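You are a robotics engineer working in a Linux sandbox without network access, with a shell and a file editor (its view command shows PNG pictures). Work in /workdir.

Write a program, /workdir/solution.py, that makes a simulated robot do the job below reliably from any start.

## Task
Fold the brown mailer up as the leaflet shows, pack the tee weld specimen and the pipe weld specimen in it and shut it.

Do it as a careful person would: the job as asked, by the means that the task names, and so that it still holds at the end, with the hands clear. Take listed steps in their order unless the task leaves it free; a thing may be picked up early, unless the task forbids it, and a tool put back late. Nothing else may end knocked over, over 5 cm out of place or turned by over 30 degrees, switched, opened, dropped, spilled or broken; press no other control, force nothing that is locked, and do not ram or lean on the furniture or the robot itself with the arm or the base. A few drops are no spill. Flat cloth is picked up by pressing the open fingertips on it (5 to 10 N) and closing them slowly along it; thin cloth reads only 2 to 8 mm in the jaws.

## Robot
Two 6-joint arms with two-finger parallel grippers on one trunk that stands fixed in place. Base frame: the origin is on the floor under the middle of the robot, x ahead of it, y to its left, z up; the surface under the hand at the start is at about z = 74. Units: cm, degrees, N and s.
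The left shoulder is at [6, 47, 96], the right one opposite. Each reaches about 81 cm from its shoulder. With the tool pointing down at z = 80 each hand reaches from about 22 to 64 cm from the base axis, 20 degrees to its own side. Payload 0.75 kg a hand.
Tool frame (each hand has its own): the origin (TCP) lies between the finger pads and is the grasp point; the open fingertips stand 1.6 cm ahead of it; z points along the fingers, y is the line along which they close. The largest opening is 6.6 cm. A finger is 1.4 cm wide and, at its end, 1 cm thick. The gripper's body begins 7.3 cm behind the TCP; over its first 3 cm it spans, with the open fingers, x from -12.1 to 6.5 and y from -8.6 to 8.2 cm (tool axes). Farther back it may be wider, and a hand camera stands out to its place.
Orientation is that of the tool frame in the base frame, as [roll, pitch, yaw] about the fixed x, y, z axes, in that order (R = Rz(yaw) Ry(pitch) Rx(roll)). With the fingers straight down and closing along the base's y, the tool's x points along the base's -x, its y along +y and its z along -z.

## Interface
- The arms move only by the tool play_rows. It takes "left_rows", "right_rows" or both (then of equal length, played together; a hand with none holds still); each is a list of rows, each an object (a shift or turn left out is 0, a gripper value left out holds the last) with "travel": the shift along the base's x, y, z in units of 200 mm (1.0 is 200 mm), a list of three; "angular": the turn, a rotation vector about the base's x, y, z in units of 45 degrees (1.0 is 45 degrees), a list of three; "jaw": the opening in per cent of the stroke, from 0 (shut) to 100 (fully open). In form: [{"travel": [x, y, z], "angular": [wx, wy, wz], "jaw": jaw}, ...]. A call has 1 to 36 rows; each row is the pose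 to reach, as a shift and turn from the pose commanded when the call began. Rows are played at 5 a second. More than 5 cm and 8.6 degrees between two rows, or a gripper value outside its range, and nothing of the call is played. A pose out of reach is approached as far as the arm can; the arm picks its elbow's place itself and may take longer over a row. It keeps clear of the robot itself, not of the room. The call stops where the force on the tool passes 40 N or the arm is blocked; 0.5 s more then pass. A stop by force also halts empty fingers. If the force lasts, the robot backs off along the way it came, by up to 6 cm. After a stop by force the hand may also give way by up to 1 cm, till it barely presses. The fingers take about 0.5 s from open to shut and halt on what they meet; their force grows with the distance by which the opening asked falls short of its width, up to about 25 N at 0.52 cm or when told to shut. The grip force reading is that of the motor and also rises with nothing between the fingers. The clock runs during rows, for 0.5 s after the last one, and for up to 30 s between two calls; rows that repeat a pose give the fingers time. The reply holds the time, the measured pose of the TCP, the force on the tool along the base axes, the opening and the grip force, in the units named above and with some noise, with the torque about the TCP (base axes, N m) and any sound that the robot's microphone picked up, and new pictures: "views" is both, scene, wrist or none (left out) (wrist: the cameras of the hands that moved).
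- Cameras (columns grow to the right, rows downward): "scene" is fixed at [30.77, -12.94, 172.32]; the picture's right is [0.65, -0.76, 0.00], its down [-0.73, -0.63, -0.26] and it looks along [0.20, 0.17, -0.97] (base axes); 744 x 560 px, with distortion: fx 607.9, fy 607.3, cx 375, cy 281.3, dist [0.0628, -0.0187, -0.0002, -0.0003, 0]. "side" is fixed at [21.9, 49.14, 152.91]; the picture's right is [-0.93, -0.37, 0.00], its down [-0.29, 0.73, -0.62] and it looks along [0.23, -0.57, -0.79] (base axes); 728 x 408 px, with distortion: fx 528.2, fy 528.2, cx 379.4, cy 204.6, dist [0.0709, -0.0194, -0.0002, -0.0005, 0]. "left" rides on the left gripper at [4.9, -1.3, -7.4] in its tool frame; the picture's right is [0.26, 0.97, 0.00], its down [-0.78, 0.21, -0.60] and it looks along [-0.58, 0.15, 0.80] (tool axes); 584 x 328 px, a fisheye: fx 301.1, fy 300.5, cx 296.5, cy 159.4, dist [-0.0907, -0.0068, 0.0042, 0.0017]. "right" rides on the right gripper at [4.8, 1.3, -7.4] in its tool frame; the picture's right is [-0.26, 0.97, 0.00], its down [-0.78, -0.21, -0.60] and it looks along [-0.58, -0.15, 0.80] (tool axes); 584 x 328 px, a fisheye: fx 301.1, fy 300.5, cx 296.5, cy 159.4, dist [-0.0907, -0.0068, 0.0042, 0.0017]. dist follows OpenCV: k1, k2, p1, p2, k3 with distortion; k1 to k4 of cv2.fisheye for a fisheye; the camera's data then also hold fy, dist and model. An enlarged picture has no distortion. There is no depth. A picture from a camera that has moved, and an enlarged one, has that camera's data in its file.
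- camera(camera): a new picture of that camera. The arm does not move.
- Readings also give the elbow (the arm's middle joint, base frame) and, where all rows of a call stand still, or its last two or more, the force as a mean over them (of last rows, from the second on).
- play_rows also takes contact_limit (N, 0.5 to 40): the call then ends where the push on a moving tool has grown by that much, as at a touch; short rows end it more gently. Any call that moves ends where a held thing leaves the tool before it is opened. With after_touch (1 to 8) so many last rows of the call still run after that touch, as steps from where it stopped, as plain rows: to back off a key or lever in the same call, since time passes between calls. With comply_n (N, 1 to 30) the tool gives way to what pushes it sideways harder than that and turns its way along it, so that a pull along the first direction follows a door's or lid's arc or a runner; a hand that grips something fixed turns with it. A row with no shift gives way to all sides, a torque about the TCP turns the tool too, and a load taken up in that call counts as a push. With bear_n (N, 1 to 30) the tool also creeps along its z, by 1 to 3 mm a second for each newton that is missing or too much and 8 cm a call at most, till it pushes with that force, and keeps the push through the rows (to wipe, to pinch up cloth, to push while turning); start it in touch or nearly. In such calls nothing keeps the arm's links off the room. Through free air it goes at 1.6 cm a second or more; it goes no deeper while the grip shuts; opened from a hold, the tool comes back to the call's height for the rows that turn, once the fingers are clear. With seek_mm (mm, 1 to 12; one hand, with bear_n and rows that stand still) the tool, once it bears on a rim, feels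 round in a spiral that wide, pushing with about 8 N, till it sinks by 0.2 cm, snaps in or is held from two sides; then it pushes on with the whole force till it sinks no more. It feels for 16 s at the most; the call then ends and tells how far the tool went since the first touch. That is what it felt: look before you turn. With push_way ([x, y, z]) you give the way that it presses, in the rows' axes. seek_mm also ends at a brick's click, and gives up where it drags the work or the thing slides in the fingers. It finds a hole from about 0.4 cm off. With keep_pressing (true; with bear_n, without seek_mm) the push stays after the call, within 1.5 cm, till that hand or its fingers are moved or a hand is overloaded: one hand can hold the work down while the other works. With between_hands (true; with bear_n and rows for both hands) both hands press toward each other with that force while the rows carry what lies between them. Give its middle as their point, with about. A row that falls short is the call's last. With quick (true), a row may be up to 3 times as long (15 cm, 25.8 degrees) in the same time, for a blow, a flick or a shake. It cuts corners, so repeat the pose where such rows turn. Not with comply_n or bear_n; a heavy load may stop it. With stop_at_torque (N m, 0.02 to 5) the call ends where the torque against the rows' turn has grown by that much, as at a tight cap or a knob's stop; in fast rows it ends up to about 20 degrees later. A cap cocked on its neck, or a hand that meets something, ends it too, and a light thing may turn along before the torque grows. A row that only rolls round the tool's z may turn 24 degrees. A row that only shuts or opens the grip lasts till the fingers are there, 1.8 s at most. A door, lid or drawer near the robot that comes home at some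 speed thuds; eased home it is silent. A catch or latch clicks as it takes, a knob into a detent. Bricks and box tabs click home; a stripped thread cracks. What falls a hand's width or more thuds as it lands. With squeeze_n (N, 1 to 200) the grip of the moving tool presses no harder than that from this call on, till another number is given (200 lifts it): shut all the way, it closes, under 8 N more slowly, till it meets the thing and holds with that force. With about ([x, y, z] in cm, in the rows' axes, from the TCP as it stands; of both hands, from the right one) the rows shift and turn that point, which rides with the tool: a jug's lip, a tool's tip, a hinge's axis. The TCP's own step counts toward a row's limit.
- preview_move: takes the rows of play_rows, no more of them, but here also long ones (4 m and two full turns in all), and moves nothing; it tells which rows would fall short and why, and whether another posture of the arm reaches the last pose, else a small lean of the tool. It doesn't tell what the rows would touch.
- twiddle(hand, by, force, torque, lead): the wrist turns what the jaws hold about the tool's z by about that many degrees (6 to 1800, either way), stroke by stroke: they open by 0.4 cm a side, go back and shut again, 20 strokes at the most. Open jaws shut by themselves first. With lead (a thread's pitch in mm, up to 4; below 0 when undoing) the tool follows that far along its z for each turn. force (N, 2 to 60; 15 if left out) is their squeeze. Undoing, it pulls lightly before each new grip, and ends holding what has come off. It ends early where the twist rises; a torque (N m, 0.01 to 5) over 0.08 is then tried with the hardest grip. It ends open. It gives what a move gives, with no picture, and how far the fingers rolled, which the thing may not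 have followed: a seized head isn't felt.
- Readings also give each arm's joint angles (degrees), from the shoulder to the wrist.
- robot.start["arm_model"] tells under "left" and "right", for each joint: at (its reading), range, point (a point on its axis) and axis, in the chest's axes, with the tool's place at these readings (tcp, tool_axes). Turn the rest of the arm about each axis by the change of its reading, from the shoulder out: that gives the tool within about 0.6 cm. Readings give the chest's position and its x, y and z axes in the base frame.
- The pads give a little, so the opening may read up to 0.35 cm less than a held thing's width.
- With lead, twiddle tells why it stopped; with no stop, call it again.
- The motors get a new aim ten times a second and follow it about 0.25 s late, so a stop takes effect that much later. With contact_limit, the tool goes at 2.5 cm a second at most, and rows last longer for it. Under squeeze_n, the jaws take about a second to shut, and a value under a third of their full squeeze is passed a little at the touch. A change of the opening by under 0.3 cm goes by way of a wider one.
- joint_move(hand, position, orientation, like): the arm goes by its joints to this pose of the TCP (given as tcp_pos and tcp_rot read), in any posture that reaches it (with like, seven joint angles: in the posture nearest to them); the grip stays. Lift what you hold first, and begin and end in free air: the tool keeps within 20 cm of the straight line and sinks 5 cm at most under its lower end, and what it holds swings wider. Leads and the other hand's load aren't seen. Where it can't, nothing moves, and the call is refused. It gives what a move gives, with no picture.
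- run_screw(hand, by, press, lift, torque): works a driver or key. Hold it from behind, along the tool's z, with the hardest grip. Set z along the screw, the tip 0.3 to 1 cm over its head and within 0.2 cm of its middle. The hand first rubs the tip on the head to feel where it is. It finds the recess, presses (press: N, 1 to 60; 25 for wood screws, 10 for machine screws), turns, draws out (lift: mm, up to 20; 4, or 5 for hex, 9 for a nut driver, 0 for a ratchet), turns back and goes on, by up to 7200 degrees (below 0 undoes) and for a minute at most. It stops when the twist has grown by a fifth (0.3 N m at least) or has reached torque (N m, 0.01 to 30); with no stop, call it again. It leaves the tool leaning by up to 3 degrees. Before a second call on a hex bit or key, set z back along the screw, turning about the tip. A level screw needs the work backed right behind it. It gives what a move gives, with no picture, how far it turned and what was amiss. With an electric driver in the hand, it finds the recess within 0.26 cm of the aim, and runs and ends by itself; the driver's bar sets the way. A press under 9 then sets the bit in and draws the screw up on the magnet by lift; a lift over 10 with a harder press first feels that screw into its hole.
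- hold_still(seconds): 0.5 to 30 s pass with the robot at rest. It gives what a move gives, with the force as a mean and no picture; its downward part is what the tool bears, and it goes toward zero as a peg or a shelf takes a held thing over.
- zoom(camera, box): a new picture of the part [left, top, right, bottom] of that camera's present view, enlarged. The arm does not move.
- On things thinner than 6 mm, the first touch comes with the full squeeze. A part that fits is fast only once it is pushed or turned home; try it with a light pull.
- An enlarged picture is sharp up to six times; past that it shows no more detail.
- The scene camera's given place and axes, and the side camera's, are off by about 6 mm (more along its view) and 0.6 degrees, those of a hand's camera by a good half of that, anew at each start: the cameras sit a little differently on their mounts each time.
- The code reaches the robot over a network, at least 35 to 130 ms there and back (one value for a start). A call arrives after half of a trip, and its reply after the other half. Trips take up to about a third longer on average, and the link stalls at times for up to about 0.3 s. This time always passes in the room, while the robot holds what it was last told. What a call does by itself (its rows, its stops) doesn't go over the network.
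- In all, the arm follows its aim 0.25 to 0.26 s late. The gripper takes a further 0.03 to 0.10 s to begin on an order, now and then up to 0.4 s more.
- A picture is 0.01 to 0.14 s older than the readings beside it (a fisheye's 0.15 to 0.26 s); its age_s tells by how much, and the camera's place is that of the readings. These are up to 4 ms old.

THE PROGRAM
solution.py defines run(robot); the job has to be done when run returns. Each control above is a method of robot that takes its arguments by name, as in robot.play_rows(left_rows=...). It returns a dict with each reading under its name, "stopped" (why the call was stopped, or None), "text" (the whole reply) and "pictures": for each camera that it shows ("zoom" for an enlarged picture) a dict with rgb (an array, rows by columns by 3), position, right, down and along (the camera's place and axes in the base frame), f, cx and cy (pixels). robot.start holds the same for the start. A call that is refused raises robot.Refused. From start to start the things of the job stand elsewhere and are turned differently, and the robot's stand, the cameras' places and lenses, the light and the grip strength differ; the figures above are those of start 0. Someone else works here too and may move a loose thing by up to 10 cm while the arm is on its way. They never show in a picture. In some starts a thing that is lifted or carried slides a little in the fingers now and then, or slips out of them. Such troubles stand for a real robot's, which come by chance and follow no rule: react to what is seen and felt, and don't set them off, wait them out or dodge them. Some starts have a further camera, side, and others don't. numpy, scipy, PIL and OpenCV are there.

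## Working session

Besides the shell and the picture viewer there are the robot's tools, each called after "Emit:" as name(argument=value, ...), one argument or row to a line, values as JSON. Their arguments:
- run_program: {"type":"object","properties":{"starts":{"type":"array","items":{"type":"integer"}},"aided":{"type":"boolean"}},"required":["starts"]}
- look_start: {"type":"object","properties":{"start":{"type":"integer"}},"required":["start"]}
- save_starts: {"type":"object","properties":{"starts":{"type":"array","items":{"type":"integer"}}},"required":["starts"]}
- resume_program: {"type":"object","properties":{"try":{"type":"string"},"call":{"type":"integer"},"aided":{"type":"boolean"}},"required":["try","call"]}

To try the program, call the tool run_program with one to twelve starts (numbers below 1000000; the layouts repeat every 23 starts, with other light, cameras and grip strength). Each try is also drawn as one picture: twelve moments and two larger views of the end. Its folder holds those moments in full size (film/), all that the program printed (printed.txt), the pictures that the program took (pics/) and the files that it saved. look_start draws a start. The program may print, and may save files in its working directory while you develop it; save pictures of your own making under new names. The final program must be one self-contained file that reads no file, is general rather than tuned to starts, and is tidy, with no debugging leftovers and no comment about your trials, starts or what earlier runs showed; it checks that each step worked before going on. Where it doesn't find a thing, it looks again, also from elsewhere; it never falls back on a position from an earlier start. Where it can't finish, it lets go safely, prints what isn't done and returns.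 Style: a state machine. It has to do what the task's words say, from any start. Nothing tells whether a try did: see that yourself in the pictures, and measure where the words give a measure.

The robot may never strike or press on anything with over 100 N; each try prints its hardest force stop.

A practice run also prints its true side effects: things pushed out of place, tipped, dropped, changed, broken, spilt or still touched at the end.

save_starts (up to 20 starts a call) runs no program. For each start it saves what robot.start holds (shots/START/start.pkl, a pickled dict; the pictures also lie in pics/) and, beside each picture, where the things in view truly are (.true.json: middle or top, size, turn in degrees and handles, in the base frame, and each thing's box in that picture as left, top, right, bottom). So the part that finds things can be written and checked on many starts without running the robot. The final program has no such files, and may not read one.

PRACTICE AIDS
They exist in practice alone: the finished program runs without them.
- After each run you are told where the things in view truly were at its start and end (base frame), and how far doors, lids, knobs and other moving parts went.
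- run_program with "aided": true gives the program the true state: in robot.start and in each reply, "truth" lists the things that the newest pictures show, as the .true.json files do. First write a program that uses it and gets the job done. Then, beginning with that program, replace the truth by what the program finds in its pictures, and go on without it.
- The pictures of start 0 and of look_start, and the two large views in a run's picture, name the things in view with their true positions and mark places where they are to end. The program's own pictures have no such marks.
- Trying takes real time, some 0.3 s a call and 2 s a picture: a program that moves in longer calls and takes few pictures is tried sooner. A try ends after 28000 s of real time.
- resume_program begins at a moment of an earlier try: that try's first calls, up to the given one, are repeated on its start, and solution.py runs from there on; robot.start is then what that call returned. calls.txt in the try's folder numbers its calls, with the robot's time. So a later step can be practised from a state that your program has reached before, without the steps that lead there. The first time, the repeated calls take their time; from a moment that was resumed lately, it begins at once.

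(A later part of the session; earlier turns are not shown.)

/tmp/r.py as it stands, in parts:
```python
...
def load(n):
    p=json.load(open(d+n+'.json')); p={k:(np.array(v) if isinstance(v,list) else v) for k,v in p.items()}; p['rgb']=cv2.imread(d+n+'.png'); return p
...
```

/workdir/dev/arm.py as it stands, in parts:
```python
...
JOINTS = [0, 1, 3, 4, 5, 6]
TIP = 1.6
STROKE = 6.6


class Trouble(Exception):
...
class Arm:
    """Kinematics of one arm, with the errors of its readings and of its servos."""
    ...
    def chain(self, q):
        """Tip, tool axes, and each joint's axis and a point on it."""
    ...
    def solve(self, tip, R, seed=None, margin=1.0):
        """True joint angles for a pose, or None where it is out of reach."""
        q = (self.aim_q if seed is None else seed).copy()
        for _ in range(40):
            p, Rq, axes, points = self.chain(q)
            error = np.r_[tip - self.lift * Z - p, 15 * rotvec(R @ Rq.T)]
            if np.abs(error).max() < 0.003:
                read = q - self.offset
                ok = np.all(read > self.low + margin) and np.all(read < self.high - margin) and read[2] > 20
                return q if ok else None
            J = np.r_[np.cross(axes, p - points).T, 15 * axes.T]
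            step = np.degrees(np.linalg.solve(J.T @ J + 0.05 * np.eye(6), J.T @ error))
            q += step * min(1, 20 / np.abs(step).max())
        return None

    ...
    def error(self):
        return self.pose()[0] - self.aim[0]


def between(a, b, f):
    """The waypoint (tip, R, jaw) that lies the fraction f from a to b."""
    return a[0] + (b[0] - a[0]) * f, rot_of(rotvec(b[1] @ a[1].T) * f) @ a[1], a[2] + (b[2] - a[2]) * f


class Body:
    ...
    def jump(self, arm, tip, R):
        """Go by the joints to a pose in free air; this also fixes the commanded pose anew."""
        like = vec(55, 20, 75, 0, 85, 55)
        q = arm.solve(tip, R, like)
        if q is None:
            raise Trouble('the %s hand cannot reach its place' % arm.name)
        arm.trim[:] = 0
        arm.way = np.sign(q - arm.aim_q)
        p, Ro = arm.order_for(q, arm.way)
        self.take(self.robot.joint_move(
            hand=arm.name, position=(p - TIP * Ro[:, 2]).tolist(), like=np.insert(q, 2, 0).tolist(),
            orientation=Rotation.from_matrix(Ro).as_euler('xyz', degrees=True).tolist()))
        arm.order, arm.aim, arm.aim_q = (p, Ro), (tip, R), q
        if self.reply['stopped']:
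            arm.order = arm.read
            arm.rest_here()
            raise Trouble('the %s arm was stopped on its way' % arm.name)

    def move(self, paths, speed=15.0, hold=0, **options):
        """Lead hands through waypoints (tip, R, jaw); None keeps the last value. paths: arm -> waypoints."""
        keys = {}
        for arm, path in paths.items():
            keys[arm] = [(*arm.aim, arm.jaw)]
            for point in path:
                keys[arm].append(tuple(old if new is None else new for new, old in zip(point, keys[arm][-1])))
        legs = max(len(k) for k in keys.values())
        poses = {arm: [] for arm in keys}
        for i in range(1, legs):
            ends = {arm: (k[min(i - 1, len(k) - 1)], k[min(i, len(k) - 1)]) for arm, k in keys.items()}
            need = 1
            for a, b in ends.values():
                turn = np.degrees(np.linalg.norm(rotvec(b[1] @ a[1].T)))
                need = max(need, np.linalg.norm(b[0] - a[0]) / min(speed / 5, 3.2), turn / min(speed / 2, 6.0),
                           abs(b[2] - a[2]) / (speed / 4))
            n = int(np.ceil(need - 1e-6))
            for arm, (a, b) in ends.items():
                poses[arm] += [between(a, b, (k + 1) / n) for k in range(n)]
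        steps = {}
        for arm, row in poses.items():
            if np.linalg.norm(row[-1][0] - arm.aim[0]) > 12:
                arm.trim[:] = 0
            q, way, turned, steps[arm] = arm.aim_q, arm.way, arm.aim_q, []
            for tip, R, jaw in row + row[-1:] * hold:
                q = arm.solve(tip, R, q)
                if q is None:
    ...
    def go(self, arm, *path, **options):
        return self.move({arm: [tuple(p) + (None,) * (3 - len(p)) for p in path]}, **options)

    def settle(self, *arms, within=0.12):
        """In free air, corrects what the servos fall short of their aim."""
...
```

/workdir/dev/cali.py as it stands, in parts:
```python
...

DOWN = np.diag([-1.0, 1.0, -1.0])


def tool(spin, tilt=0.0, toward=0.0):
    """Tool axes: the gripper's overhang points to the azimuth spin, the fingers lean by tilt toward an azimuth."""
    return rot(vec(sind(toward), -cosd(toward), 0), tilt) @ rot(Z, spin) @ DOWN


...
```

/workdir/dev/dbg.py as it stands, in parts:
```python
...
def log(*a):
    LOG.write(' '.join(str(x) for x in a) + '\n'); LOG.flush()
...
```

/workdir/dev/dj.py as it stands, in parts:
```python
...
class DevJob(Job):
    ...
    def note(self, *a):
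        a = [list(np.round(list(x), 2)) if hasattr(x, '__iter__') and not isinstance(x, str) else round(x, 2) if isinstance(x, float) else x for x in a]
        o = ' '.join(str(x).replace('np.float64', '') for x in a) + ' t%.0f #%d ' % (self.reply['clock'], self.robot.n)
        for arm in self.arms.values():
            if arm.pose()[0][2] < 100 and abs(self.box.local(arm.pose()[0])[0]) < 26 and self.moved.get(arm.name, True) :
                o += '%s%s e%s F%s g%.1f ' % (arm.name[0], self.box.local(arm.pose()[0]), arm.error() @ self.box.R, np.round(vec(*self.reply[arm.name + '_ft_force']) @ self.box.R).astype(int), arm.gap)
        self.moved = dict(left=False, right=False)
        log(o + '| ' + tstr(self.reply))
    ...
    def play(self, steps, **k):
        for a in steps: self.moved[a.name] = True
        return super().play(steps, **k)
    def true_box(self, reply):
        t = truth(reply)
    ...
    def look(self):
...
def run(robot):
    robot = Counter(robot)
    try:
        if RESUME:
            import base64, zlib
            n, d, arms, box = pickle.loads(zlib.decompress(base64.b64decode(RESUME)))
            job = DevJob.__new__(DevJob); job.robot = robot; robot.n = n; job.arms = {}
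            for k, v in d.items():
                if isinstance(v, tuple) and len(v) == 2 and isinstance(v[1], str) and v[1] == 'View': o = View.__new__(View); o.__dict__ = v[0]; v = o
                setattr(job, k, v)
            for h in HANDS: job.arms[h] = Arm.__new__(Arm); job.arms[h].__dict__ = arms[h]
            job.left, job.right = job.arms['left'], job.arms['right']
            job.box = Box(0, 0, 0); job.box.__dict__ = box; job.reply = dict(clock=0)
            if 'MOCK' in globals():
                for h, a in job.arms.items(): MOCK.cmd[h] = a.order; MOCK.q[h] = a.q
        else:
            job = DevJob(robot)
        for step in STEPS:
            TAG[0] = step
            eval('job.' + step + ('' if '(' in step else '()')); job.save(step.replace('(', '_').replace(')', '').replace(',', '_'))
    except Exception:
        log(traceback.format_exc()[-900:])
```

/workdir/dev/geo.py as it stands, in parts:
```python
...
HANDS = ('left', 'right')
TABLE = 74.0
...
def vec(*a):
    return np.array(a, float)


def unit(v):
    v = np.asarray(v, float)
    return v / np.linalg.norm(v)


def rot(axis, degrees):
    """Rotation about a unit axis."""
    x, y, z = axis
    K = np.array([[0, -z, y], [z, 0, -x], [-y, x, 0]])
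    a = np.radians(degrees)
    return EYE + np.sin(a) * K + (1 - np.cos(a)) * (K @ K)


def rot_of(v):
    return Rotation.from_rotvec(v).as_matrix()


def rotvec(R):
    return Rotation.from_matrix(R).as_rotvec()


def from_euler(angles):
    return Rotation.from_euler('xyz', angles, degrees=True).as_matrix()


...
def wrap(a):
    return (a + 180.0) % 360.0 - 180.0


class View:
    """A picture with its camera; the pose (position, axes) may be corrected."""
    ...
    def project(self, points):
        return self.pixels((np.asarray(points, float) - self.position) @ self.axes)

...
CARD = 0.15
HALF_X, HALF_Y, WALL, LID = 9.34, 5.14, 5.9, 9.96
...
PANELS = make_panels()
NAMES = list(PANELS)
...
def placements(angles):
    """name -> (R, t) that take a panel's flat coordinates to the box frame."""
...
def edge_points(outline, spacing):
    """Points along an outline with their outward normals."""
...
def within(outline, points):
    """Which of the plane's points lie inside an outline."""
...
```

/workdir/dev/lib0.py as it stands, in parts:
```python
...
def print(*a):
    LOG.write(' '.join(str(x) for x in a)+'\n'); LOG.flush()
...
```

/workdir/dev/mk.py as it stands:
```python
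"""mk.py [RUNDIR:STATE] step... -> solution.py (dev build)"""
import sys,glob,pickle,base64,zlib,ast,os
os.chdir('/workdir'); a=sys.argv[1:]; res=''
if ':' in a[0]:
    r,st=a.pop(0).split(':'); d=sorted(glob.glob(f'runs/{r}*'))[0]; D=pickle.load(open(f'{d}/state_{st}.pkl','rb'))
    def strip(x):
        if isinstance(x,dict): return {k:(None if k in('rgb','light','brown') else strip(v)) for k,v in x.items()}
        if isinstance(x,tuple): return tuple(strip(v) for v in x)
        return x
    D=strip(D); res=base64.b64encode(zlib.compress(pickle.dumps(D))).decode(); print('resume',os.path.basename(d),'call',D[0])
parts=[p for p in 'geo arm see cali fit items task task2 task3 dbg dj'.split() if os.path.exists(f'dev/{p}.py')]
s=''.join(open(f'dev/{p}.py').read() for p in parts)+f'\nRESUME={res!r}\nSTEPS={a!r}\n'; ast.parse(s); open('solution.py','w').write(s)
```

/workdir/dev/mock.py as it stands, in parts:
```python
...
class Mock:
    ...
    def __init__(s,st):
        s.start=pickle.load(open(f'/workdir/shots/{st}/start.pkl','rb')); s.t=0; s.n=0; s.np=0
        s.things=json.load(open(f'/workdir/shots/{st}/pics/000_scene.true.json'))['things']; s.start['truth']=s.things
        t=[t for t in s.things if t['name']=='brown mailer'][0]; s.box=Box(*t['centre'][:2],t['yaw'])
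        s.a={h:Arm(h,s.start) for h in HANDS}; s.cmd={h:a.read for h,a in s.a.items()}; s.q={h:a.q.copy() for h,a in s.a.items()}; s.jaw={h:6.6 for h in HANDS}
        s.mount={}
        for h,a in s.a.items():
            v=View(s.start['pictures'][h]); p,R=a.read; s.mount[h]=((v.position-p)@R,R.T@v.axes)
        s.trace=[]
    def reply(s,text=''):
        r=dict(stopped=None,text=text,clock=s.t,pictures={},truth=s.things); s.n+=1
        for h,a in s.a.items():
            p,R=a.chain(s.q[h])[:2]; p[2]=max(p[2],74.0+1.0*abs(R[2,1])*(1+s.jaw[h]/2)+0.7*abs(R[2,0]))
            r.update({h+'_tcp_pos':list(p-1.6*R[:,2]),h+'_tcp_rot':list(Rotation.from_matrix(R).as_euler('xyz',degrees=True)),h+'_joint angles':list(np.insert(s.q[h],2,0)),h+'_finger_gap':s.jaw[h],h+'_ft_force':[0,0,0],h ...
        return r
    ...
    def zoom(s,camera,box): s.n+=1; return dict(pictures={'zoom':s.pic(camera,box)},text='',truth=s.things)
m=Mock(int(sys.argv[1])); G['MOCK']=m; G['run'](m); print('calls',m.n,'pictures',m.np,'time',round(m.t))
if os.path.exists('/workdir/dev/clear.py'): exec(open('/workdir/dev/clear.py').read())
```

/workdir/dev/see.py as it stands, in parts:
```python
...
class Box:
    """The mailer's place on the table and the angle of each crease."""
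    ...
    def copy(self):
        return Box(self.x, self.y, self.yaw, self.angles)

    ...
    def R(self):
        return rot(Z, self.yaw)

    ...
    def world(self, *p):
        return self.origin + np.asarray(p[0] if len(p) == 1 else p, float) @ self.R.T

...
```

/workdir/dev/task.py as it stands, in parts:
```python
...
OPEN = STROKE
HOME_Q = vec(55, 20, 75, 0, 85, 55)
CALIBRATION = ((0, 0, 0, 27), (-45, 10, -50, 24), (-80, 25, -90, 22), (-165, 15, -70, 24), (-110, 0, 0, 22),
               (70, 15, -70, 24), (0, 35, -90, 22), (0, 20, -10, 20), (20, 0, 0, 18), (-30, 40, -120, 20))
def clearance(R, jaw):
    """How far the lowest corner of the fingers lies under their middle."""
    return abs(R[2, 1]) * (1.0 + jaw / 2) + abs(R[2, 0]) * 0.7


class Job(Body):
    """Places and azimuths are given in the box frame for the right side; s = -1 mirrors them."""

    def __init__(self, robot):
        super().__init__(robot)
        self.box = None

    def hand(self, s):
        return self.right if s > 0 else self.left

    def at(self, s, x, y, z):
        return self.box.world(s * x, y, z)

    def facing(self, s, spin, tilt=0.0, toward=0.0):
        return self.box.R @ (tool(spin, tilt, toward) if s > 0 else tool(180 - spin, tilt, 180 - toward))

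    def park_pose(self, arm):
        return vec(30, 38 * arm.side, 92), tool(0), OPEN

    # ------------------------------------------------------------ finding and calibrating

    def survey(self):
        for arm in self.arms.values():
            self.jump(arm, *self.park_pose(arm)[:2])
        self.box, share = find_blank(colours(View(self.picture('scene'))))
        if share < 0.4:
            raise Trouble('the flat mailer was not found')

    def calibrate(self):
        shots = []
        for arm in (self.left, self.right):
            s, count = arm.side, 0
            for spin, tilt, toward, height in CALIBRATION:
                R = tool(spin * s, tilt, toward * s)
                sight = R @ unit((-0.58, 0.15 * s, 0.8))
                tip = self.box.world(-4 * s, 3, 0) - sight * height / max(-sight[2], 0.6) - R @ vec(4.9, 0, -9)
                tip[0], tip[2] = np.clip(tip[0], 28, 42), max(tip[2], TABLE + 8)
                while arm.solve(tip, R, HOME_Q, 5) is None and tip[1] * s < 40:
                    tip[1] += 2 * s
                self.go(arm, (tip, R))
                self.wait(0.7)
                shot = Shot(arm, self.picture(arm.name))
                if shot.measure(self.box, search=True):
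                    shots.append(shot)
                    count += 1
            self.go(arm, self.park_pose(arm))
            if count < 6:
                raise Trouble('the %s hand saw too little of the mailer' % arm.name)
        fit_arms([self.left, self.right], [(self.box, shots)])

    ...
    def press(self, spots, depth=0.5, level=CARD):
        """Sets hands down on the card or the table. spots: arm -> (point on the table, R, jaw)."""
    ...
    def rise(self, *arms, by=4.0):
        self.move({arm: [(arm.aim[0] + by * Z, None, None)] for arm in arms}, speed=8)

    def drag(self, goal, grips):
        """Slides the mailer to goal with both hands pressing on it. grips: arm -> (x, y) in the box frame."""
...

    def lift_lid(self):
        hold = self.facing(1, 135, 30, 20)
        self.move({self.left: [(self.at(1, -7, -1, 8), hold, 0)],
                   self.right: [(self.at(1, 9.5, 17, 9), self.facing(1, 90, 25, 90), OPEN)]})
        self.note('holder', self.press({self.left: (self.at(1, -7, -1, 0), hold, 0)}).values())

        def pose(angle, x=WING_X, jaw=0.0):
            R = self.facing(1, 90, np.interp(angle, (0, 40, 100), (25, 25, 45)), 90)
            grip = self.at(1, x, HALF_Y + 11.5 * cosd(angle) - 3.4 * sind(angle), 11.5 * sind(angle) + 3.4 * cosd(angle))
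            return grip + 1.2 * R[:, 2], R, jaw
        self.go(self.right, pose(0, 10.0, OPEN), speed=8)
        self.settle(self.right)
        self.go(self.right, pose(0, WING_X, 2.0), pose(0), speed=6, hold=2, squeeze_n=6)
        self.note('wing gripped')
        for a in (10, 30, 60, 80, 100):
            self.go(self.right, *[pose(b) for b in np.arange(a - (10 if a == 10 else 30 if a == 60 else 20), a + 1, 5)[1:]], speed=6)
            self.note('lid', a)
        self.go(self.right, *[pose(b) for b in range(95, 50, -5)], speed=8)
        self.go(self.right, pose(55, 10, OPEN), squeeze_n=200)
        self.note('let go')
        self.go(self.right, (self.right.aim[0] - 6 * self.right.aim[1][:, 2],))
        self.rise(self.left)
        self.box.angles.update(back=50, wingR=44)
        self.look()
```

View /workdir/w/a.png

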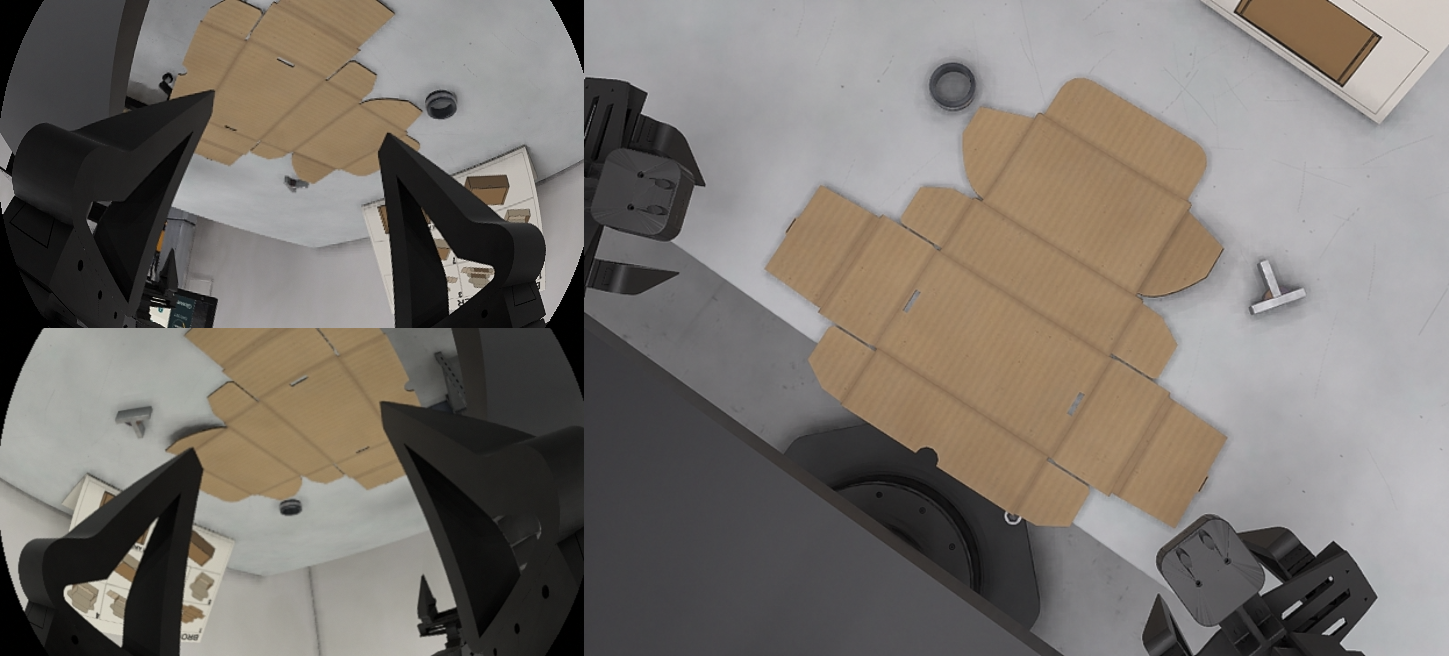

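```bash
cd /workdir; cat > dev/grip.py <<'E'
def gripper_boxes(jaw, side):
    """tool frame, origin at the tip: list of 8-corner hexahedra"""
    def hexa(z0, x0, y0, z1, x1=None, y1=None):
        x1 = x1 or x0; y1 = y1 or y0
        return np.array([(x, y, z) for z, xs, ys in ((z0, x0, y0), (z1, x1, y1)) for x in xs for y in ys], float)
    out = {}
    for s, n in ((1, 'f+'), (-1, 'f-')):
        out[n] = hexa(0, (-.7, .7), (s * jaw / 2, s * (jaw / 2 + 1.0)), -2.5, (-.9, .9), (s * jaw / 2, s * (jaw / 2 + 1.1)))
        out[n + 'b'] = hexa(-2.5, (-.9, .9), (s * jaw / 2, s * (jaw / 2 + 1.1)), -7.5, (-2.2, 2.2), (s * jaw / 2, s * (jaw / 2 + 2.6)))
    out['rail'] = hexa(-8.0, (-3.5, 3.5), (-5.3 - jaw / 2, 5.3 + jaw / 2), -12)
    out['fish'] = hexa(-8.9, (3, 6.5), (-1.3 * side - 1.8, -1.3 * side + 1.8), -13)
    out['bulky'] = hexa(-8.9, (-12.1, -6), (-2.4, 2.4), -15)
    out['motor'] = hexa(-12, (-3.3, 3.3), (-3.3, 3.3), -22)
    return out
E
cat > dev/t_grip.py <<'E'
import pickle,sys
exec(open('dev/geo.py').read()); exec(open('dev/grip.py').read())
ims=[]
for st,cam,h in ((0,'side','right'),(0,'side','left'),(0,'scene','left'),(13,'scene','right'),(14,'scene','left'),(14,'scene','right')):
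    S=pickle.load(open(f'shots/{st}/start.pkl','rb'))
    if cam not in S['pictures']: continue
    v=View(S['pictures'][cam]); R=from_euler(S[h+'_tcp_rot']); tip=vec(*S[h+'_tcp_pos'])+1.6*R[:,2]
    c=v.project(tip-9*R[:,2]); k=2.2; M=np.array([[k,0,230-k*c[0]],[0,k,230-k*c[1]]]); im=cv2.warpAffine((255*(v.rgb/255.)**0.55).astype(np.uint8),M,(460,460),flags=cv2.INTER_CUBIC)
    for n,B in gripper_boxes(6.6,1 if h=='left' else -1).items():
        p=v.project(tip+B@R.T)*k+M[:,2]
        for i in range(8):
            for b in (1,2,4):
                if not i&b: cv2.line(im,tuple(p[i].astype(int)),tuple(p[i|b].astype(int)),(255,0,0) if n[0]=='f' else (0,200,0),1)
    ims.append(im)
ims+= [ims[0]*0]*(6-len(ims)); cv2.imwrite('w/a.png',np.vstack([np.hstack(ims[:3]),np.hstack(ims[3:])])[...,::-1])
E
python3 dev/t_grip.py
```

```text
(no output)
```

View /workdir/w/a.png

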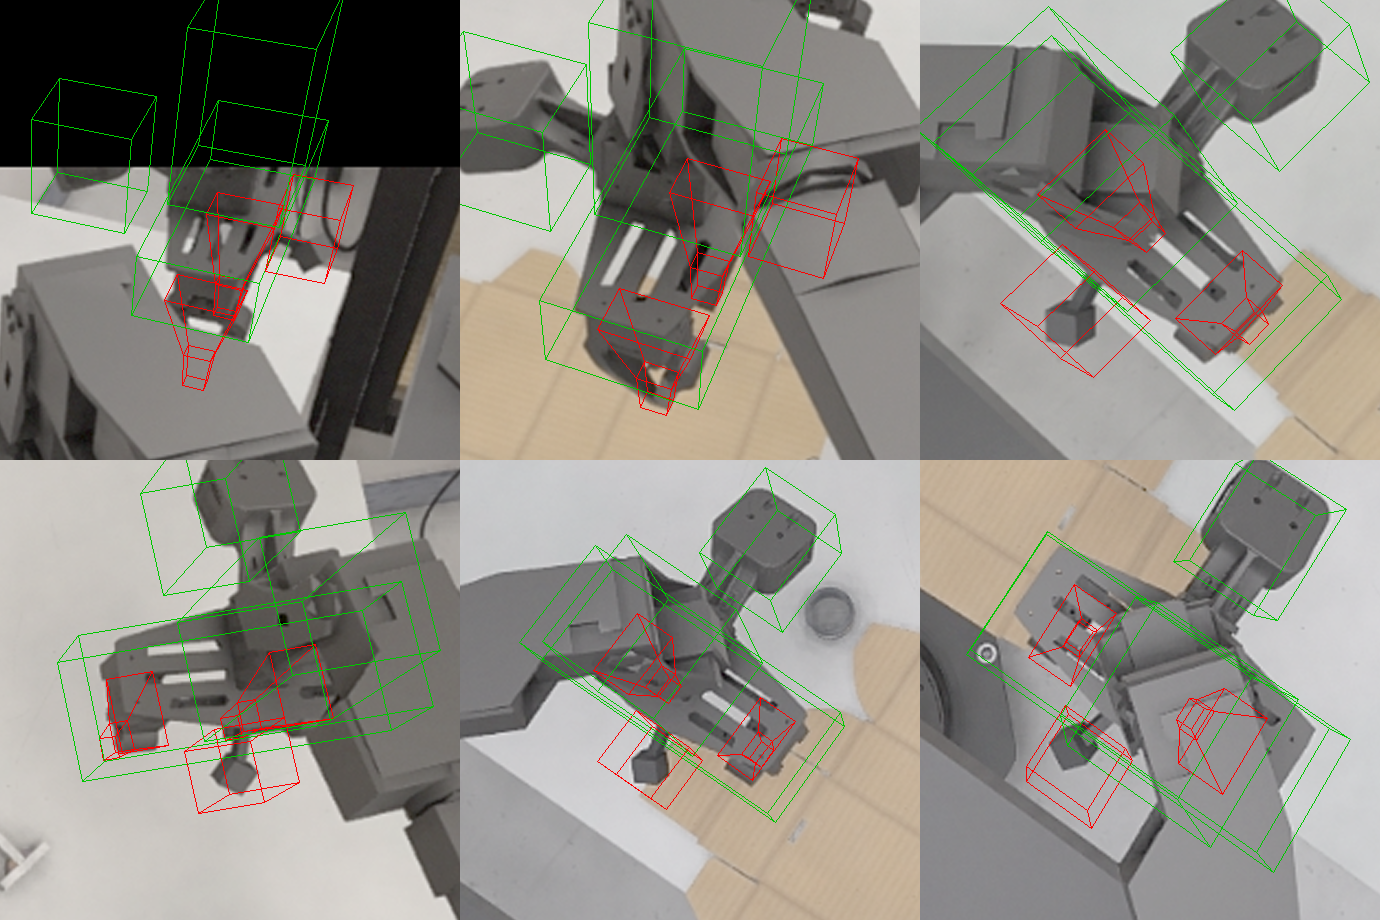

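```bash
cd /workdir; cat > dev/grip.py <<'E'
def gripper_boxes(jaw, side):
    """tool frame, origin at the tip: list of 8-corner hexahedra"""
    def hexa(z0, x0, y0, z1, x1=None, y1=None):
        x1 = x1 or x0; y1 = y1 or y0
        return np.array([(x, y, z) for z, xs, ys in ((z0, x0, y0), (z1, x1, y1)) for x in xs for y in ys], float)
    out = {}
    for s in (1, -1):
        out['tip%+d' % s] = hexa(0, (-.7, .7), (s * jaw / 2, s * (jaw / 2 + 1.0)), -3.2, (-.9, .9), (s * jaw / 2, s * (jaw / 2 + 1.2)))
        out['root%+d' % s] = hexa(-3.2, (-.9, .9), (s * jaw / 2, s * (jaw / 2 + 1.2)), -8.9, (-2.8, 2.8), (s * jaw / 2, s * (jaw / 2 + 3.2)))
    out['rail'] = np.array([(x, y, z) for z in (-8.9, -11.5) for x, y in ((2.3, 8.6), (3.6, 2.5), (3.6, -2.5), (2.3, -8.6), (-2.3, 8.6), (-3.6, 2.5), (-3.6, -2.5), (-2.3, -8.6))])
    out['fish'] = hexa(-8.9, (3, 6.5), (-1.3 * side - 1.3, -1.3 * side + 1.3), -11.5)
    out['bulky'] = hexa(-8.9, (-12.1, -6), (-2.4, 2.4), -15)
    out['motor'] = hexa(-11.5, (-3.3, 3.3), (-3.3, 3.3), -22)
    return out
E
cat > dev/clear.py <<'E'
exec(open('/workdir/dev/grip.py').read())
from scipy.spatial import ConvexHull
from functools import lru_cache
@lru_cache(None)
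def hulls(jaw,side):
    o={}
    for n,B in gripper_boxes(jaw,side).items():
        H=ConvexHull(B); pts=np.concatenate([B]+[B[i]+(B[j]-B[i])*np.linspace(0,1,6)[1:-1,None] for i in range(len(B)) for j in range(i)])
        o[n]=(np.unique(H.equations.round(4),axis=0),pts,B)
    return o
PP={}
for n in NAMES:
    g=np.stack(np.meshgrid(np.arange(-22,22,.7),np.arange(-12,27,.7),[0]),-1).reshape(-1,3); PP[n]=np.r_[g[within(PANELS[n][3],g)],edge_points(PANELS[n][3],.4)[0]]
best={}; calls={}
for r in m.trace: calls.setdefault(r['call'],[]).append(r)
for c,rows in calls.items():
    if rows[0]['tag'] in('survey','calibrate') or c not in m.boxes: continue
    b0=m.boxes[c]; b1=m.boxes.get(min([k for k in m.boxes if k>c],default=c))
    for i,r in enumerate(rows):
        f=(i+1)/len(rows); b=Box(b0.x+f*(b1.x-b0.x),b0.y+f*(b1.y-b0.y),b0.yaw+f*(b1.yaw-b0.yaw),{k:b0.angles[k]+f*(b1.angles[k]-b0.angles[k]) for k in b0.angles}); pl=placements(b.angles)
        W={n:b.world(PP[n]@pl[n][0].T+pl[n][1]) for n in NAMES}; W={n:p for n,p in W.items() if p[:,2].max()>74.5}
        def rep(h,part,what,d,lim):
            k=(r['tag'],h[0],part.rstrip('+-1'),what)
            if d<lim and (k not in best or d<best[k][0]): best[k]=(d,c,f)
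        for h in HANDS:
            tip,R,jaw=r[h][:3]; sd=1 if h=='left' else -1; Hs=hulls(round(jaw,1),sd)
            for part,(E,pts,B) in Hs.items():
                w=tip+B@R.T
                if part[:3]!='tip': rep(h,part,'table',w[:,2].min()-74,1.0)
                rep(h,part,'trunk',np.maximum(w[:,0]-16,w[:,2]-83).min(),2)
                for n,P in W.items(): rep(h,part,n,(((P-tip)@R)@E[:,:3].T+E[:,3]).max(1).min(),0.0 if part[:3]=='tip' else 0.6)
                if h=='left' and np.linalg.norm(tip-r['right'][0])<32:
                    t2,R2,j2=r['right'][:3]
                    for p2,(E2,pts2,_) in hulls(round(j2,1),-1).items(): rep(h,part,'r.'+p2.rstrip('+-1'),(((t2+pts2@R2.T-tip)@R)@E[:,:3].T+E[:,3]).max(1).min(),2.0)
last=None
for k,(d,c,f) in sorted(best.items(),key=lambda t:t[1][1:]):
    if k[0]!=last: print('\n'+k[0],end=': '); last=k[0]
    print('%s.%s/%s %.1f#%d(%.1f)'%(*k[1:],d,c,f),end='; ')
print()
E
python3 - <<'E'
import re
s=open('/workdir/dev/mock.py').read()
s=s.replace("s.trace=[]","s.trace=[]; s.boxes={}")
s=s.replace("p,R=a.chain(s.q[h])[:2]; p[2]=max","p,R=a.chain(s.q[h])[:2]; p[2]=max")
s=s.replace("m=Mock(int(sys.argv[1]));","G['Arm'].order_for=lambda self,q,way: self.chain(q-self.offset)[:2]\nm=Mock(int(sys.argv[1]));")
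open('/workdir/dev/mock.py','w').write(s)
s=open('/workdir/dev/dj.py').read()
s=s.replace("        for a in steps: self.moved[a.name] = True\n","        for a in steps: self.moved[a.name] = True\n        if 'MOCK' in globals() and self.box: MOCK.boxes[MOCK.n + 1] = self.box.copy()\n")
s=s.replace("MOCK.cmd[h] = a.order; MOCK.q[h] = a.q","MOCK.cmd[h] = a.order; MOCK.q[h] = a.q; MOCK.n = n; MOCK.jaw[h] = a.jaw; a.offset = a.offset * 0; a.aim_q = a.solve(*a.aim); MOCK.q[h] = a.aim_q; MOCK.cmd[h] = a.order = a.aim")
open('/workdir/dev/dj.py','w').write(s)
E
python3 - <<'E'
s=open('/workdir/dev/task.py').read()
i=s.index("    def lift_lid(self):")
s=s[:i]
s=s.replace('''    # ------------------------------------------------------------ finding and calibrating''','''    def on(self, name, s, x, y, **angles):
        """A point of a panel, given on the flat blank, and the normal of the panel's outer face."""
        R, t = placements({**self.box.angles, **angles})[name]
        return self.box.world(R @ vec(s * x, y, 0) + t), -self.box.R @ R[:, 2]

    def bent(self, name, most):
        """Notes where a crease is expected to spring back to."""
        self.box.angles[name] = 0.56 * (most - 10)

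    # ------------------------------------------------------------ finding and calibrating''')
s=s.replace('''class Job(Body):''','''def against(point, normal, R, jaw=0.0):
    """The pose in which the fingers' end touches a face at a point."""
    n = np.abs(normal @ R)
    return point + normal * (0.7 * n[0] + (1.0 + jaw / 2) * n[1] + CARD / 2), R, jaw


def span(a, b, step=8):
    return np.linspace(a, b, 1 + max(1, int(np.ceil(abs(b - a) / step))))[1:]


class Job(Body):''')
open('/workdir/dev/task.py','w').write(s)
E
cat > dev/task2.py <<'E'
    def lift_lid(self):
        hold = self.facing(1, -110, 28, 60)
        spot = self.at(1, -6.5, -2.5, 0)

        def pose(back, out=0.0):
            R = self.facing(1, 180, np.interp(back, (5, 45), (42, 62)), 180)
            edge, normal = self.on('wingR', 1, 13.15, 17.3, back=back)
            along = self.on('wingR', 1, 13.15, 18.3, back=back)[0] - edge
            away = unit(np.cross(along, R[:, 2]))
            tip = against(edge + 1.3 * R[:, 2], away * np.sign(away @ normal), R)[0] + out * (self.box.R @ X)
            return vec(tip[0], tip[1], max(tip[2], TABLE + clearance(R, 0) + 0.25)), R, 0.0
        start = pose(0, 2.5)
        self.move({self.left: [(spot + 8 * Z, hold, 0)], self.right: [(start[0] + 7 * Z, start[1], 0)]})
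        self.note('holder', self.press({self.left: (spot, hold, 0)}).values())
        self.go(self.right, pose(3, 2.5))
        self.settle(self.right)
        self.go(self.right, pose(0, 1.2), pose(0), speed=4)
        self.note('under the wing')
        for a, b in ((0, 15), (15, 40), (40, 70), (70, 105)):
            self.go(self.right, *[pose(c) for c in span(a, b)], speed=8)
            self.box.angles['back'] = b
            self.note('lid', b)
        self.go(self.right, *[pose(c) for c in span(105, 45)], speed=10)
        self.bent('back', 105)
        self.go(self.right, pose(45, 6))
        self.note('let go')
        self.rise(self.left, by=8)
        self.look()

    def hold_flap(self, s):
        """Presses a side flap on the table with open fingers."""
        arm, R, spot = self.hand(s), self.facing(s, 0, 18, 180), self.at(s, 18.2, 0, 0)
        self.go(arm, (spot + 8 * Z, R, OPEN))
        self.note('holder', self.press({arm: (spot, R, OPEN)}).values())

    def fold_back(self, most=163):
        self.hold_flap(-1)

        def pose(back, off=0.0):
            R = self.facing(1, 180 - np.interp(back, (100, 150), (0, 90)), np.interp(back, (60, 100, 150), (68, 55, 15)),
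                            np.interp(back, (45, 100, 150), (215, 215, 180)))
            r = np.interp(back, (70, 95), (10, 10))
            point, normal = self.on('lid', 1, 5.5, HALF_Y + r, back=back, lid=0)
            return against(point + off * normal, normal, R)
        now = self.box.angles['back']
        start = pose(now, 1.2)
        outside = start[0] + self.box.R @ vec(12, 0, 0)
        self.go(self.right, (outside + 6 * Z, start[1], 0), (outside,), start)
        for a, b in ((now, 80), (80, 110), (110, 140), (140, most)):
            self.go(self.right, *[pose(c) for c in span(a, b)], speed=8)
            self.box.angles['back'] = b
            self.note('back', b)
        self.go(self.right, *[pose(c) for c in span(most, 72)], speed=10)
        self.bent('back', most)
        self.go(self.right, (self.right.aim[0] + self.box.R @ vec(12, 0, 0),))
        self.note('let go')
        self.rise(self.left, by=8)
        self.look()

    def shift_out(self):
        self.drag(Box(39.5, 0, -90), {self.left: (-17, 0), self.right: (17, 0)})
        self.look()
E
python3 dev/mk.py 017:lift_wing lift_lid shift_out fold_back; python3 dev/mock.py 14; tail -3 w/mock/log.txt | cut -c1-200
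```

```text
resume 017_start14 call 100
calls 134 pictures 6 time 49

lift_lid: l.bulky/trunk -0.3#104(0.5); r.tip/wingR -0.5#110(0.6); 
    raise Trouble('the %s hand cannot reach %s' % (arm.name, np.round(tip, 1)))
sol.Trouble: the right hand cannot reach [ 52.5 -17.5  86.7]
```

```bash
cd /workdir; python3 - <<'E'
s=open('/workdir/dev/task2.py').read()
s=s.replace("hold = self.facing(1, -110, 28, 60)\n        spot = self.at(1, -6.5, -2.5, 0)","hold = self.facing(1, 190, 26, 75)\n        spot = self.at(1, -6.5, -3.2, 0)")
s=s.replace("""R = self.facing(1, 180 - np.interp(back, (100, 150), (0, 90)), np.interp(back, (60, 100, 150), (68, 55, 15)),
                            np.interp(back, (45, 100, 150), (215, 215, 180)))
            r = np.interp(back, (70, 95), (10, 10))
            point, normal = self.on('lid', 1, 5.5, HALF_Y + r, back=back, lid=0)""","""R = self.facing(1, 180, np.interp(back, (60, 100, 150), (78, 60, 30)), 180)
            point, normal = self.on('lid', 1, 6.5, HALF_Y + 10, back=back, lid=0)""")
open('/workdir/dev/task2.py','w').write(s)
E
python3 dev/mk.py 017:lift_wing lift_lid fold_back; python3 dev/mock.py 14; tail -3 w/mock/log.txt | cut -c1-200
```

```text
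resume 017_start14 call 100
calls 100 pictures 0 time 0

    raise Trouble('the %s hand cannot reach %s' % (arm.name, np.round(tip, 1)))
sol.Trouble: the left hand cannot reach [32.   7.6 83.2]
```

```bash
cd /workdir; cat > dev/reach.py <<'E'
import pickle,sys
for p in 'geo arm see cali'.split(): exec(open(f'/workdir/dev/{p}.py').read())
S=pickle.load(open('/workdir/shots/0/start.pkl','rb')); A=Arm('right',S)
def spins(bx,p,tilt,toward):
    b=Box(bx,0,-90); ok=[]
    for sp in range(-180,360,10):
        q=A.solve(b.world(*p),b.R@tool(sp,tilt,toward),vec(55,20,75,0,85,55),6)
        if q is not None and sp>=-60 and sp<300: ok.append((sp,q))
    return [s for s,_ in ok], (np.round(ok[len(ok)//2][1]) if ok else None)
if __name__=='__main__':
    print(A.low,A.high)
    for a in sys.argv[1:]:
        bx,x,y,z,t,tw=eval(a); s,q=spins(bx,(x,y,z),t,tw); print(a,(s[0],s[-1],len(s)) if s else None,q)
E
python3 dev/reach.py 39,9,0,3,0,0 39,9,0,3,30,90 39,9,0,3,30,180 39,9,0,3,30,270 39,18,0,0,0,0 39,9,-5,3,0,0 39,0,-12,0,0,0 39,7,3,3,35,90 39,7,3,3,40,135 39,9,0,3,30,0 39,-5,0,3,0,0 39,-9,-3,3,30,135 44,9,0,3,0,0
```

```text
[-175. -104.    2. -175. -105. -175.] [175.  70. 178. 175. 126. 175.]
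39,9,0,3,0,0 (-30, 260, 30) [49. 43. 79.  0. 59. 19.]
39,9,0,3,30,90 (20, 260, 25) [ 60.  36.  98. -44.  38.  43.]
39,9,0,3,30,180 (-60, 290, 34) [ 40.  35. 101.  46.  32. -18.]
39,9,0,3,30,270 (-40, 260, 31) [41. 62. 45. 19. 96. 19.]
39,18,0,0,0,0 (-30, 260, 30) [41. 36. 98.  0. 45. 11.]
39,9,-5,3,0,0 (-20, 260, 29) [54. 37. 89.  0. 54. 24.]
39,0,-12,0,0,0 (-10, 260, 28) [66. 48. 75.  0. 57. 26.]
39,7,3,3,35,90 (20, 260, 25) [ 59.  41.  91. -50.  40.  47.]
39,7,3,3,40,135 (-60, 290, 32) [  49.   34.  108. -136.    4.  154.]
39,9,0,3,30,0 None None
39,-5,0,3,0,0 None None
39,-9,-3,3,30,135 (0, 260, 27) [ 65.  51.  68. -18.  34.  38.]
44,9,0,3,0,0 (-30, 260, 30) [45. 49. 66.  0. 65. 15.]
```

```bash
cd /workdir; python3 - <<'E'
s=open('/workdir/dev/arm.py').read()
s=s.replace('''def between(a, b, f):
    """The waypoint (tip, R, jaw) that lies the fraction f from a to b."""
    return a[0] + (b[0] - a[0]) * f, rot_of(rotvec(b[1] @ a[1].T) * f) @ a[1], a[2] + (b[2] - a[2]) * f
''','''    def unfold(self, tip, R, jaw):
        """A waypoint as numbers to interpolate: tip, lean, spin (counted within the wrist's range) and jaw."""
        axis = np.cross(-Z, R[:, 2])
        lean = axis / max(np.linalg.norm(axis), 1e-9) * np.arccos(np.clip(-R[2, 2], -1, 1))
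        overhang = -(rot_of(-lean) @ R)[:, 0]
        middle = -45 * self.side
        spin = middle + wrap(np.degrees(np.arctan2(overhang[1], overhang[0])) - middle)
        return np.r_[tip, np.degrees(lean), spin, jaw]


def waypoint(v):
    return v[:3], rot_of(np.radians(v[3:6])) @ rot(Z, v[6]) @ DOWN, v[7]
''').replace("        return self.pose()[0] - self.aim[0]\n\n\n","        return self.pose()[0] - self.aim[0]\n\n")
s=s.replace('''            ends = {arm: (k[min(i - 1, len(k) - 1)], k[min(i, len(k) - 1)]) for arm, k in keys.items()}
            need = 1
            for a, b in ends.values():
                turn = np.degrees(np.linalg.norm(rotvec(b[1] @ a[1].T)))
                need = max(need, np.linalg.norm(b[0] - a[0]) / min(speed / 5, 3.2), turn / min(speed / 2, 6.0),
                           abs(b[2] - a[2]) / (speed / 4))
''','''            ends = {arm: [arm.unfold(*k[min(j, len(k) - 1)]) for j in (i - 1, i)] for arm, k in keys.items()}
            need = 1
            for a, b in ends.values():
                d = b - a
                need = max(need, np.linalg.norm(d[:3]) / min(speed / 5, 3.2), abs(d[7]) / (speed / 4),
                           np.linalg.norm(d[3:7]) / min(speed / 2, 6.0))
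''').replace("[between(a, b, (k + 1) / n) for k in range(n)]","[waypoint(a + (b - a) * (k + 1) / n) for k in range(n)]")
s=s.replace("STROKE = 6.6\n","STROKE = 6.6\nDOWN = np.diag([-1.0, 1.0, -1.0])\n")
s=s.replace('''                read = q - self.offset
''','''                q[5] = q[5] if seed is not HOME else wrap(q[5])
                read = q - self.offset
''').replace("like = vec(55, 20, 75, 0, 85, 55)\n        q = arm.solve(tip, R, like)","q = arm.solve(tip, R, HOME)").replace("TIP = 1.6\n","HOME = vec(55, 20, 75, 0, 85, 55)\nTIP = 1.6\n")
open('/workdir/dev/arm.py','w').write(s)
s=open('/workdir/dev/cali.py').read().replace("DOWN = np.diag([-1.0, 1.0, -1.0])\n\n\n","\n"); open('/workdir/dev/cali.py','w').write(s)
s=open('/workdir/dev/task.py').read().replace("HOME_Q = vec(55, 20, 75, 0, 85, 55)\n","").replace("HOME_Q","HOME"); open('/workdir/dev/task.py','w').write(s)
s=open('/workdir/dev/reach.py').read().replace("vec(55,20,75,0,85,55)","HOME").replace("range(-180,360,10)","range(-50,310,10)"); open('/workdir/dev/reach.py','w').write(s)
s=open('/workdir/dev/task2.py').read().replace("self.facing(1, 190, 26, 75)","self.facing(-1, 40, 26, 105)").replace("self.facing(s, 0, 18, 180)","self.facing(s, 0, 18, 180)"); open('/workdir/dev/task2.py','w').write(s)
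E
python3 dev/mk.py 017:lift_wing lift_lid fold_back; python3 dev/mock.py 14; tail -3 w/mock/log.txt | cut -c1-200
```

```text
resume 017_start14 call 100
calls 136 pictures 6 time 57

lift_lid: r.tip/wingR -0.5#110(0.6); 
fold_back: r.root/wingR -0.1#126(0.2); r.tip/lid -0.6#126(0.6); r.tip/wingR -0.6#126(0.6); r.root/lid 0.4#126(0.8); 
let go t49 #130 r[18.5   9.4   9.22] e[ 0. -0. -0.] F[0 0 0] g0.0 | (36.5, -0.2, 74.1, -88.0, 0) 
LOOK #136 (36.5, -0.2, 74.1, -88.0, 0) back=86 wingR=26
== done fold_back call 136 t 56.8
```

Emit:
resume_program(
  try="017_start14",
  call=100,
  aided=true,
)

```text
start 14: the program ran to its end; ended at 214 s after 39 calls; force stops 0; side effects: none; picture: runs/018_start14/film.png
truly, at the start (base frame, cm): brown mailer middle [36.5, -0.2, 74.1], turned -88.0 degrees; tee weld specimen middle [54.1, -17.2, 74.8], turned -37.0 degrees; brown mailer inside top [36.9, -0.1, 74.3], turned -88.0 degrees; pipe weld specimen middle [53.1, 17.1, 74.8], turned 166.0 degrees; brown mailer left outer wall middle [36.0, 12.1, 74.1], turned to -0.0 degrees (shut 90.0, open 0.0); brown mailer left wall top middle [35.9, 15.4, 74.1], turned to -0.0 degrees (shut 90.0, open 0.0); brown mailer left back ear middle [44.0, 11.4, 74.1], turned to 0.0 degrees (shut 90.0, open 0.0); brown mailer left inner wall middle [35.8, 18.6, 74.1], turned to -0.0 degrees (shut 90.0, open 0.0); brown mailer left front ear middle [28.1, 10.8, 74.1], turned to -0.0 degrees (shut 90.0, open 0.0); brown mailer left lid wing middle [52.2, 10.8, 74.1], turned to 0.0 degrees (shut 90.0, open 0.0); brown mailer back wall middle [44.6, 0.2, 74.1], turned to -0.0 degrees (shut 90.0, open 0.0); brown mailer front wall middle [28.5, -0.5, 74.1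], turned to -0.0 degrees (shut 90.0, open 0.0); brown mailer right front ear middle [29.0, -11.7, 74.1], turned to -0.0 degrees (shut 90.0, open 0.0); brown mailer right wall top middle [37.1, -15.7, 74.1], turned to -0.0 degrees (shut 90.0, open 0.0); brown mailer right inner wall middle [37.3, -18.9, 74.1], turned to -0.0 degrees (shut 90.0, open 0.0); brown mailer lid middle [52.6, 0.5, 74.1], turned to -0.0 degrees (shut 90.0, open 0.0)
truly, at the end (base frame, cm): brown mailer middle [35.4, -0.2, 74.2], turned -87.0 degrees; tee weld specimen middle [54.1, -17.2, 74.8], turned -37.0 degrees; brown mailer inside top [35.8, -0.2, 74.3], turned -87.0 degrees; pipe weld specimen middle [53.1, 17.1, 74.8], turned 166.0 degrees; brown mailer left inner wall middle [34.5, 18.5, 74.2], turned to 0.2 degrees (shut 90.0, open 0.0); brown mailer right inner wall middle [36.4, -19.0, 74.2], turned to -0.0 degrees (shut 90.0, open 0.0); brown mailer right wall top middle [36.2, -15.8, 74.2], turned to 0.4 degrees (shut 90.0, open 0.0); brown mailer left wall top middle [34.6, 15.3, 74.2], turned to -0.2 degrees (shut 90.0, open 0.0); brown mailer right outer wall middle [36.0, -12.5, 74.2], turned to 0.1 degrees (shut 90.0, open 0.0); brown mailer left outer wall middle [34.8, 12.1, 74.2], turned to -0.0 degrees (shut 90.0, open 0.0); brown mailer left front ear middle [26.9, 10.6, 74.2], turned to 1.0 degrees (shut 90.0, open 0.0); brown mailer right front ear middle [28.0, -11.8, 74.2], turned to 0.1 degrees (shut 90.0, open 0.0); brown mailer right back ear middle [43.9, -11.0, 74.2], turned to 0.1 degrees (shut 90.0, open 0.0); brown mailer left back ear middle [42.8, 11.4, 74.2], turned to 1.3 degrees (shut 90.0, open 0.0); brown mailer front wall middle [27.4, -0.6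, 74.2], turned to 1.0 degrees (shut 90.0, open 0.0); brown mailer right lid wing middle [52.0, -9.5, 75.0], turned to 24.6 degrees (shut 90.0, open 0.0)
truly, parts that move: brown mailer left outer wall turns from 90 (shut) to 0 (open) degrees: -0 at the start, -0.1 to 1.4 on the way, -0 at the end; brown mailer left wall top turns from 90 (shut) to 0 (open) degrees: -0 at the start, -0.2 to 0.6 on the way, -0.2 at the end; brown mailer left back ear turns from 90 (shut) to 0 (open) degrees: 0 at the start, 0 to 1.5 on the way, 1.3 at the end; brown mailer left inner wall turns from 90 (shut) to 0 (open) degrees: -0 at the start, -0 to 0.2 on the way, 0.2 at the end; brown mailer left front ear turns from 90 (shut) to 0 (open) degrees: -0 at the start, -0 to 1 on the way, 1 at the end; brown mailer left lid wing turns from 90 (shut) to 0 (open) degrees: 0 at the start, 0 to 1.4 on the way, 1.3 at the end; brown mailer back wall turns from 90 (shut) to 0 (open) degrees: -0 at the start, -0.1 to 3.4 on the way, -0.1 at the end; brown mailer front wall turns from 90 (shut) to 0 (open) degrees: -0 at the start, -0 to 1 on the way, 1 at the end
```

```bash
cd /workdir; cat > dev/l.sh <<'E'
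#!/bin/bash
d=$(ls -d /workdir/runs/${1:-*}* | tail -1); echo $d; cut -c1-${2:-210} $d/log.txt
E
chmod +x dev/l.sh; dev/l.sh
```

```text
/workdir/runs/018_start14
holder [(-0.09)] t156 #105 l[-6.4  -3.03  0.58] e[0.1  0.17 0.41] F[-9 -4 12] g0.0 r[14.9  17.35  7.65] e[ 0.03  0.05 -0.09] F[  3 -10   2] g0.0 | (35.1, 0.0, 74.1, -88.0, 0) wingR=24
under the wing t160 #108 r[12.52 17.25  0.62] e[ 0.16 -0.05 -0.13] F[  5 -11   5] g0.0 | (35.2, 0.0, 74.1, -88.0, 0) wingR=25
lid 15 t161 #109 r[12.43 16.64  3.47] e[ 0.08  0.13 -0.26] F[-6 15 -8] g0.0 | (35.2, 0.0, 74.2, -88.0, 1) back=3 wingR=39
lid 40 t162 #110 r[11.97 13.81  8.01] e[-0.07  0.02 -0.02] F[-5 14 -8] g0.0 | (35.2, 0.0, 74.2, -87.0, 0) wingR=25
lid 70 t164 #111 r[11.68  8.6  11.2 ] e[-0.06  0.14 -0.01] F[-4 12 -6] g0.0 | (35.2, -0.1, 74.2, -87.0, 0) wingR=25
lid 105 t165 #112 r[11.17  1.22 11.02] e[-0.18  0.11  0.03] F[-3  9 -7] g0.0 | (35.2, -0.1, 74.2, -87.0, 0) 
let go t169 #114 r[18.04 13.28  8.72] e[ 0.08  0.22 -0.04] F[-4 12 -8] g0.0 | (35.2, -0.1, 74.2, -87.0, 0) wingR=25
LOOK #120 (35.2, -0.1, 74.2, -87.0, 0) back=53 wingR=25
== done lift_lid call 120 t 176.5
holder [(0.15)] t189 #126 l[-18.27   0.11   0.52] e[-0.07  0.11  0.65] F[-9 -6 20] g6.6 r[21.76 -5.1  19.12] e[-0.05 -0.02  0.12] F[-3  5 -2] g6.6 | (35.3, -0.1, 74.2, -87.0, 0) 
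back 80 t194 #128 r[6.4  8.11 9.73] e[-0.1   0.08 -0.  ] F[-6 10 -8] g0.0 | (35.4, -0.2, 74.2, -87.0, 0) wingR=25
back 110 t196 #129 r[6.35 2.97 9.94] e[-0.15  0.11  0.04] F[-5 10 -8] g0.0 | (35.4, -0.2, 74.2, -87.0, 0) wingR=25
back 140 t198 #130 r[ 6.38 -1.81  7.4 ] e[-0.12  0.05  0.09] F[-1  1 -6] g0.0 | (35.4, -0.2, 74.2, -87.0, 0) 
back 163 t200 #131 r[ 6.42 -4.06  3.81] e[-0.08  0.15  0.13] F[-3  2  3] g0.0 | (35.4, -0.2, 74.2, -87.0, 0) 
let go t204 #133 r[18.6   9.51  9.19] e[ 0.1   0.11 -0.03] F[-2 10 -9] g0.0 | (35.4, -0.2, 74.2, -87.0, 0) wingR=25
LOOK #139 (35.4, -0.2, 74.2, -87.0, 0) back=86 wingR=25
== done fold_back call 139 t 213.3
```

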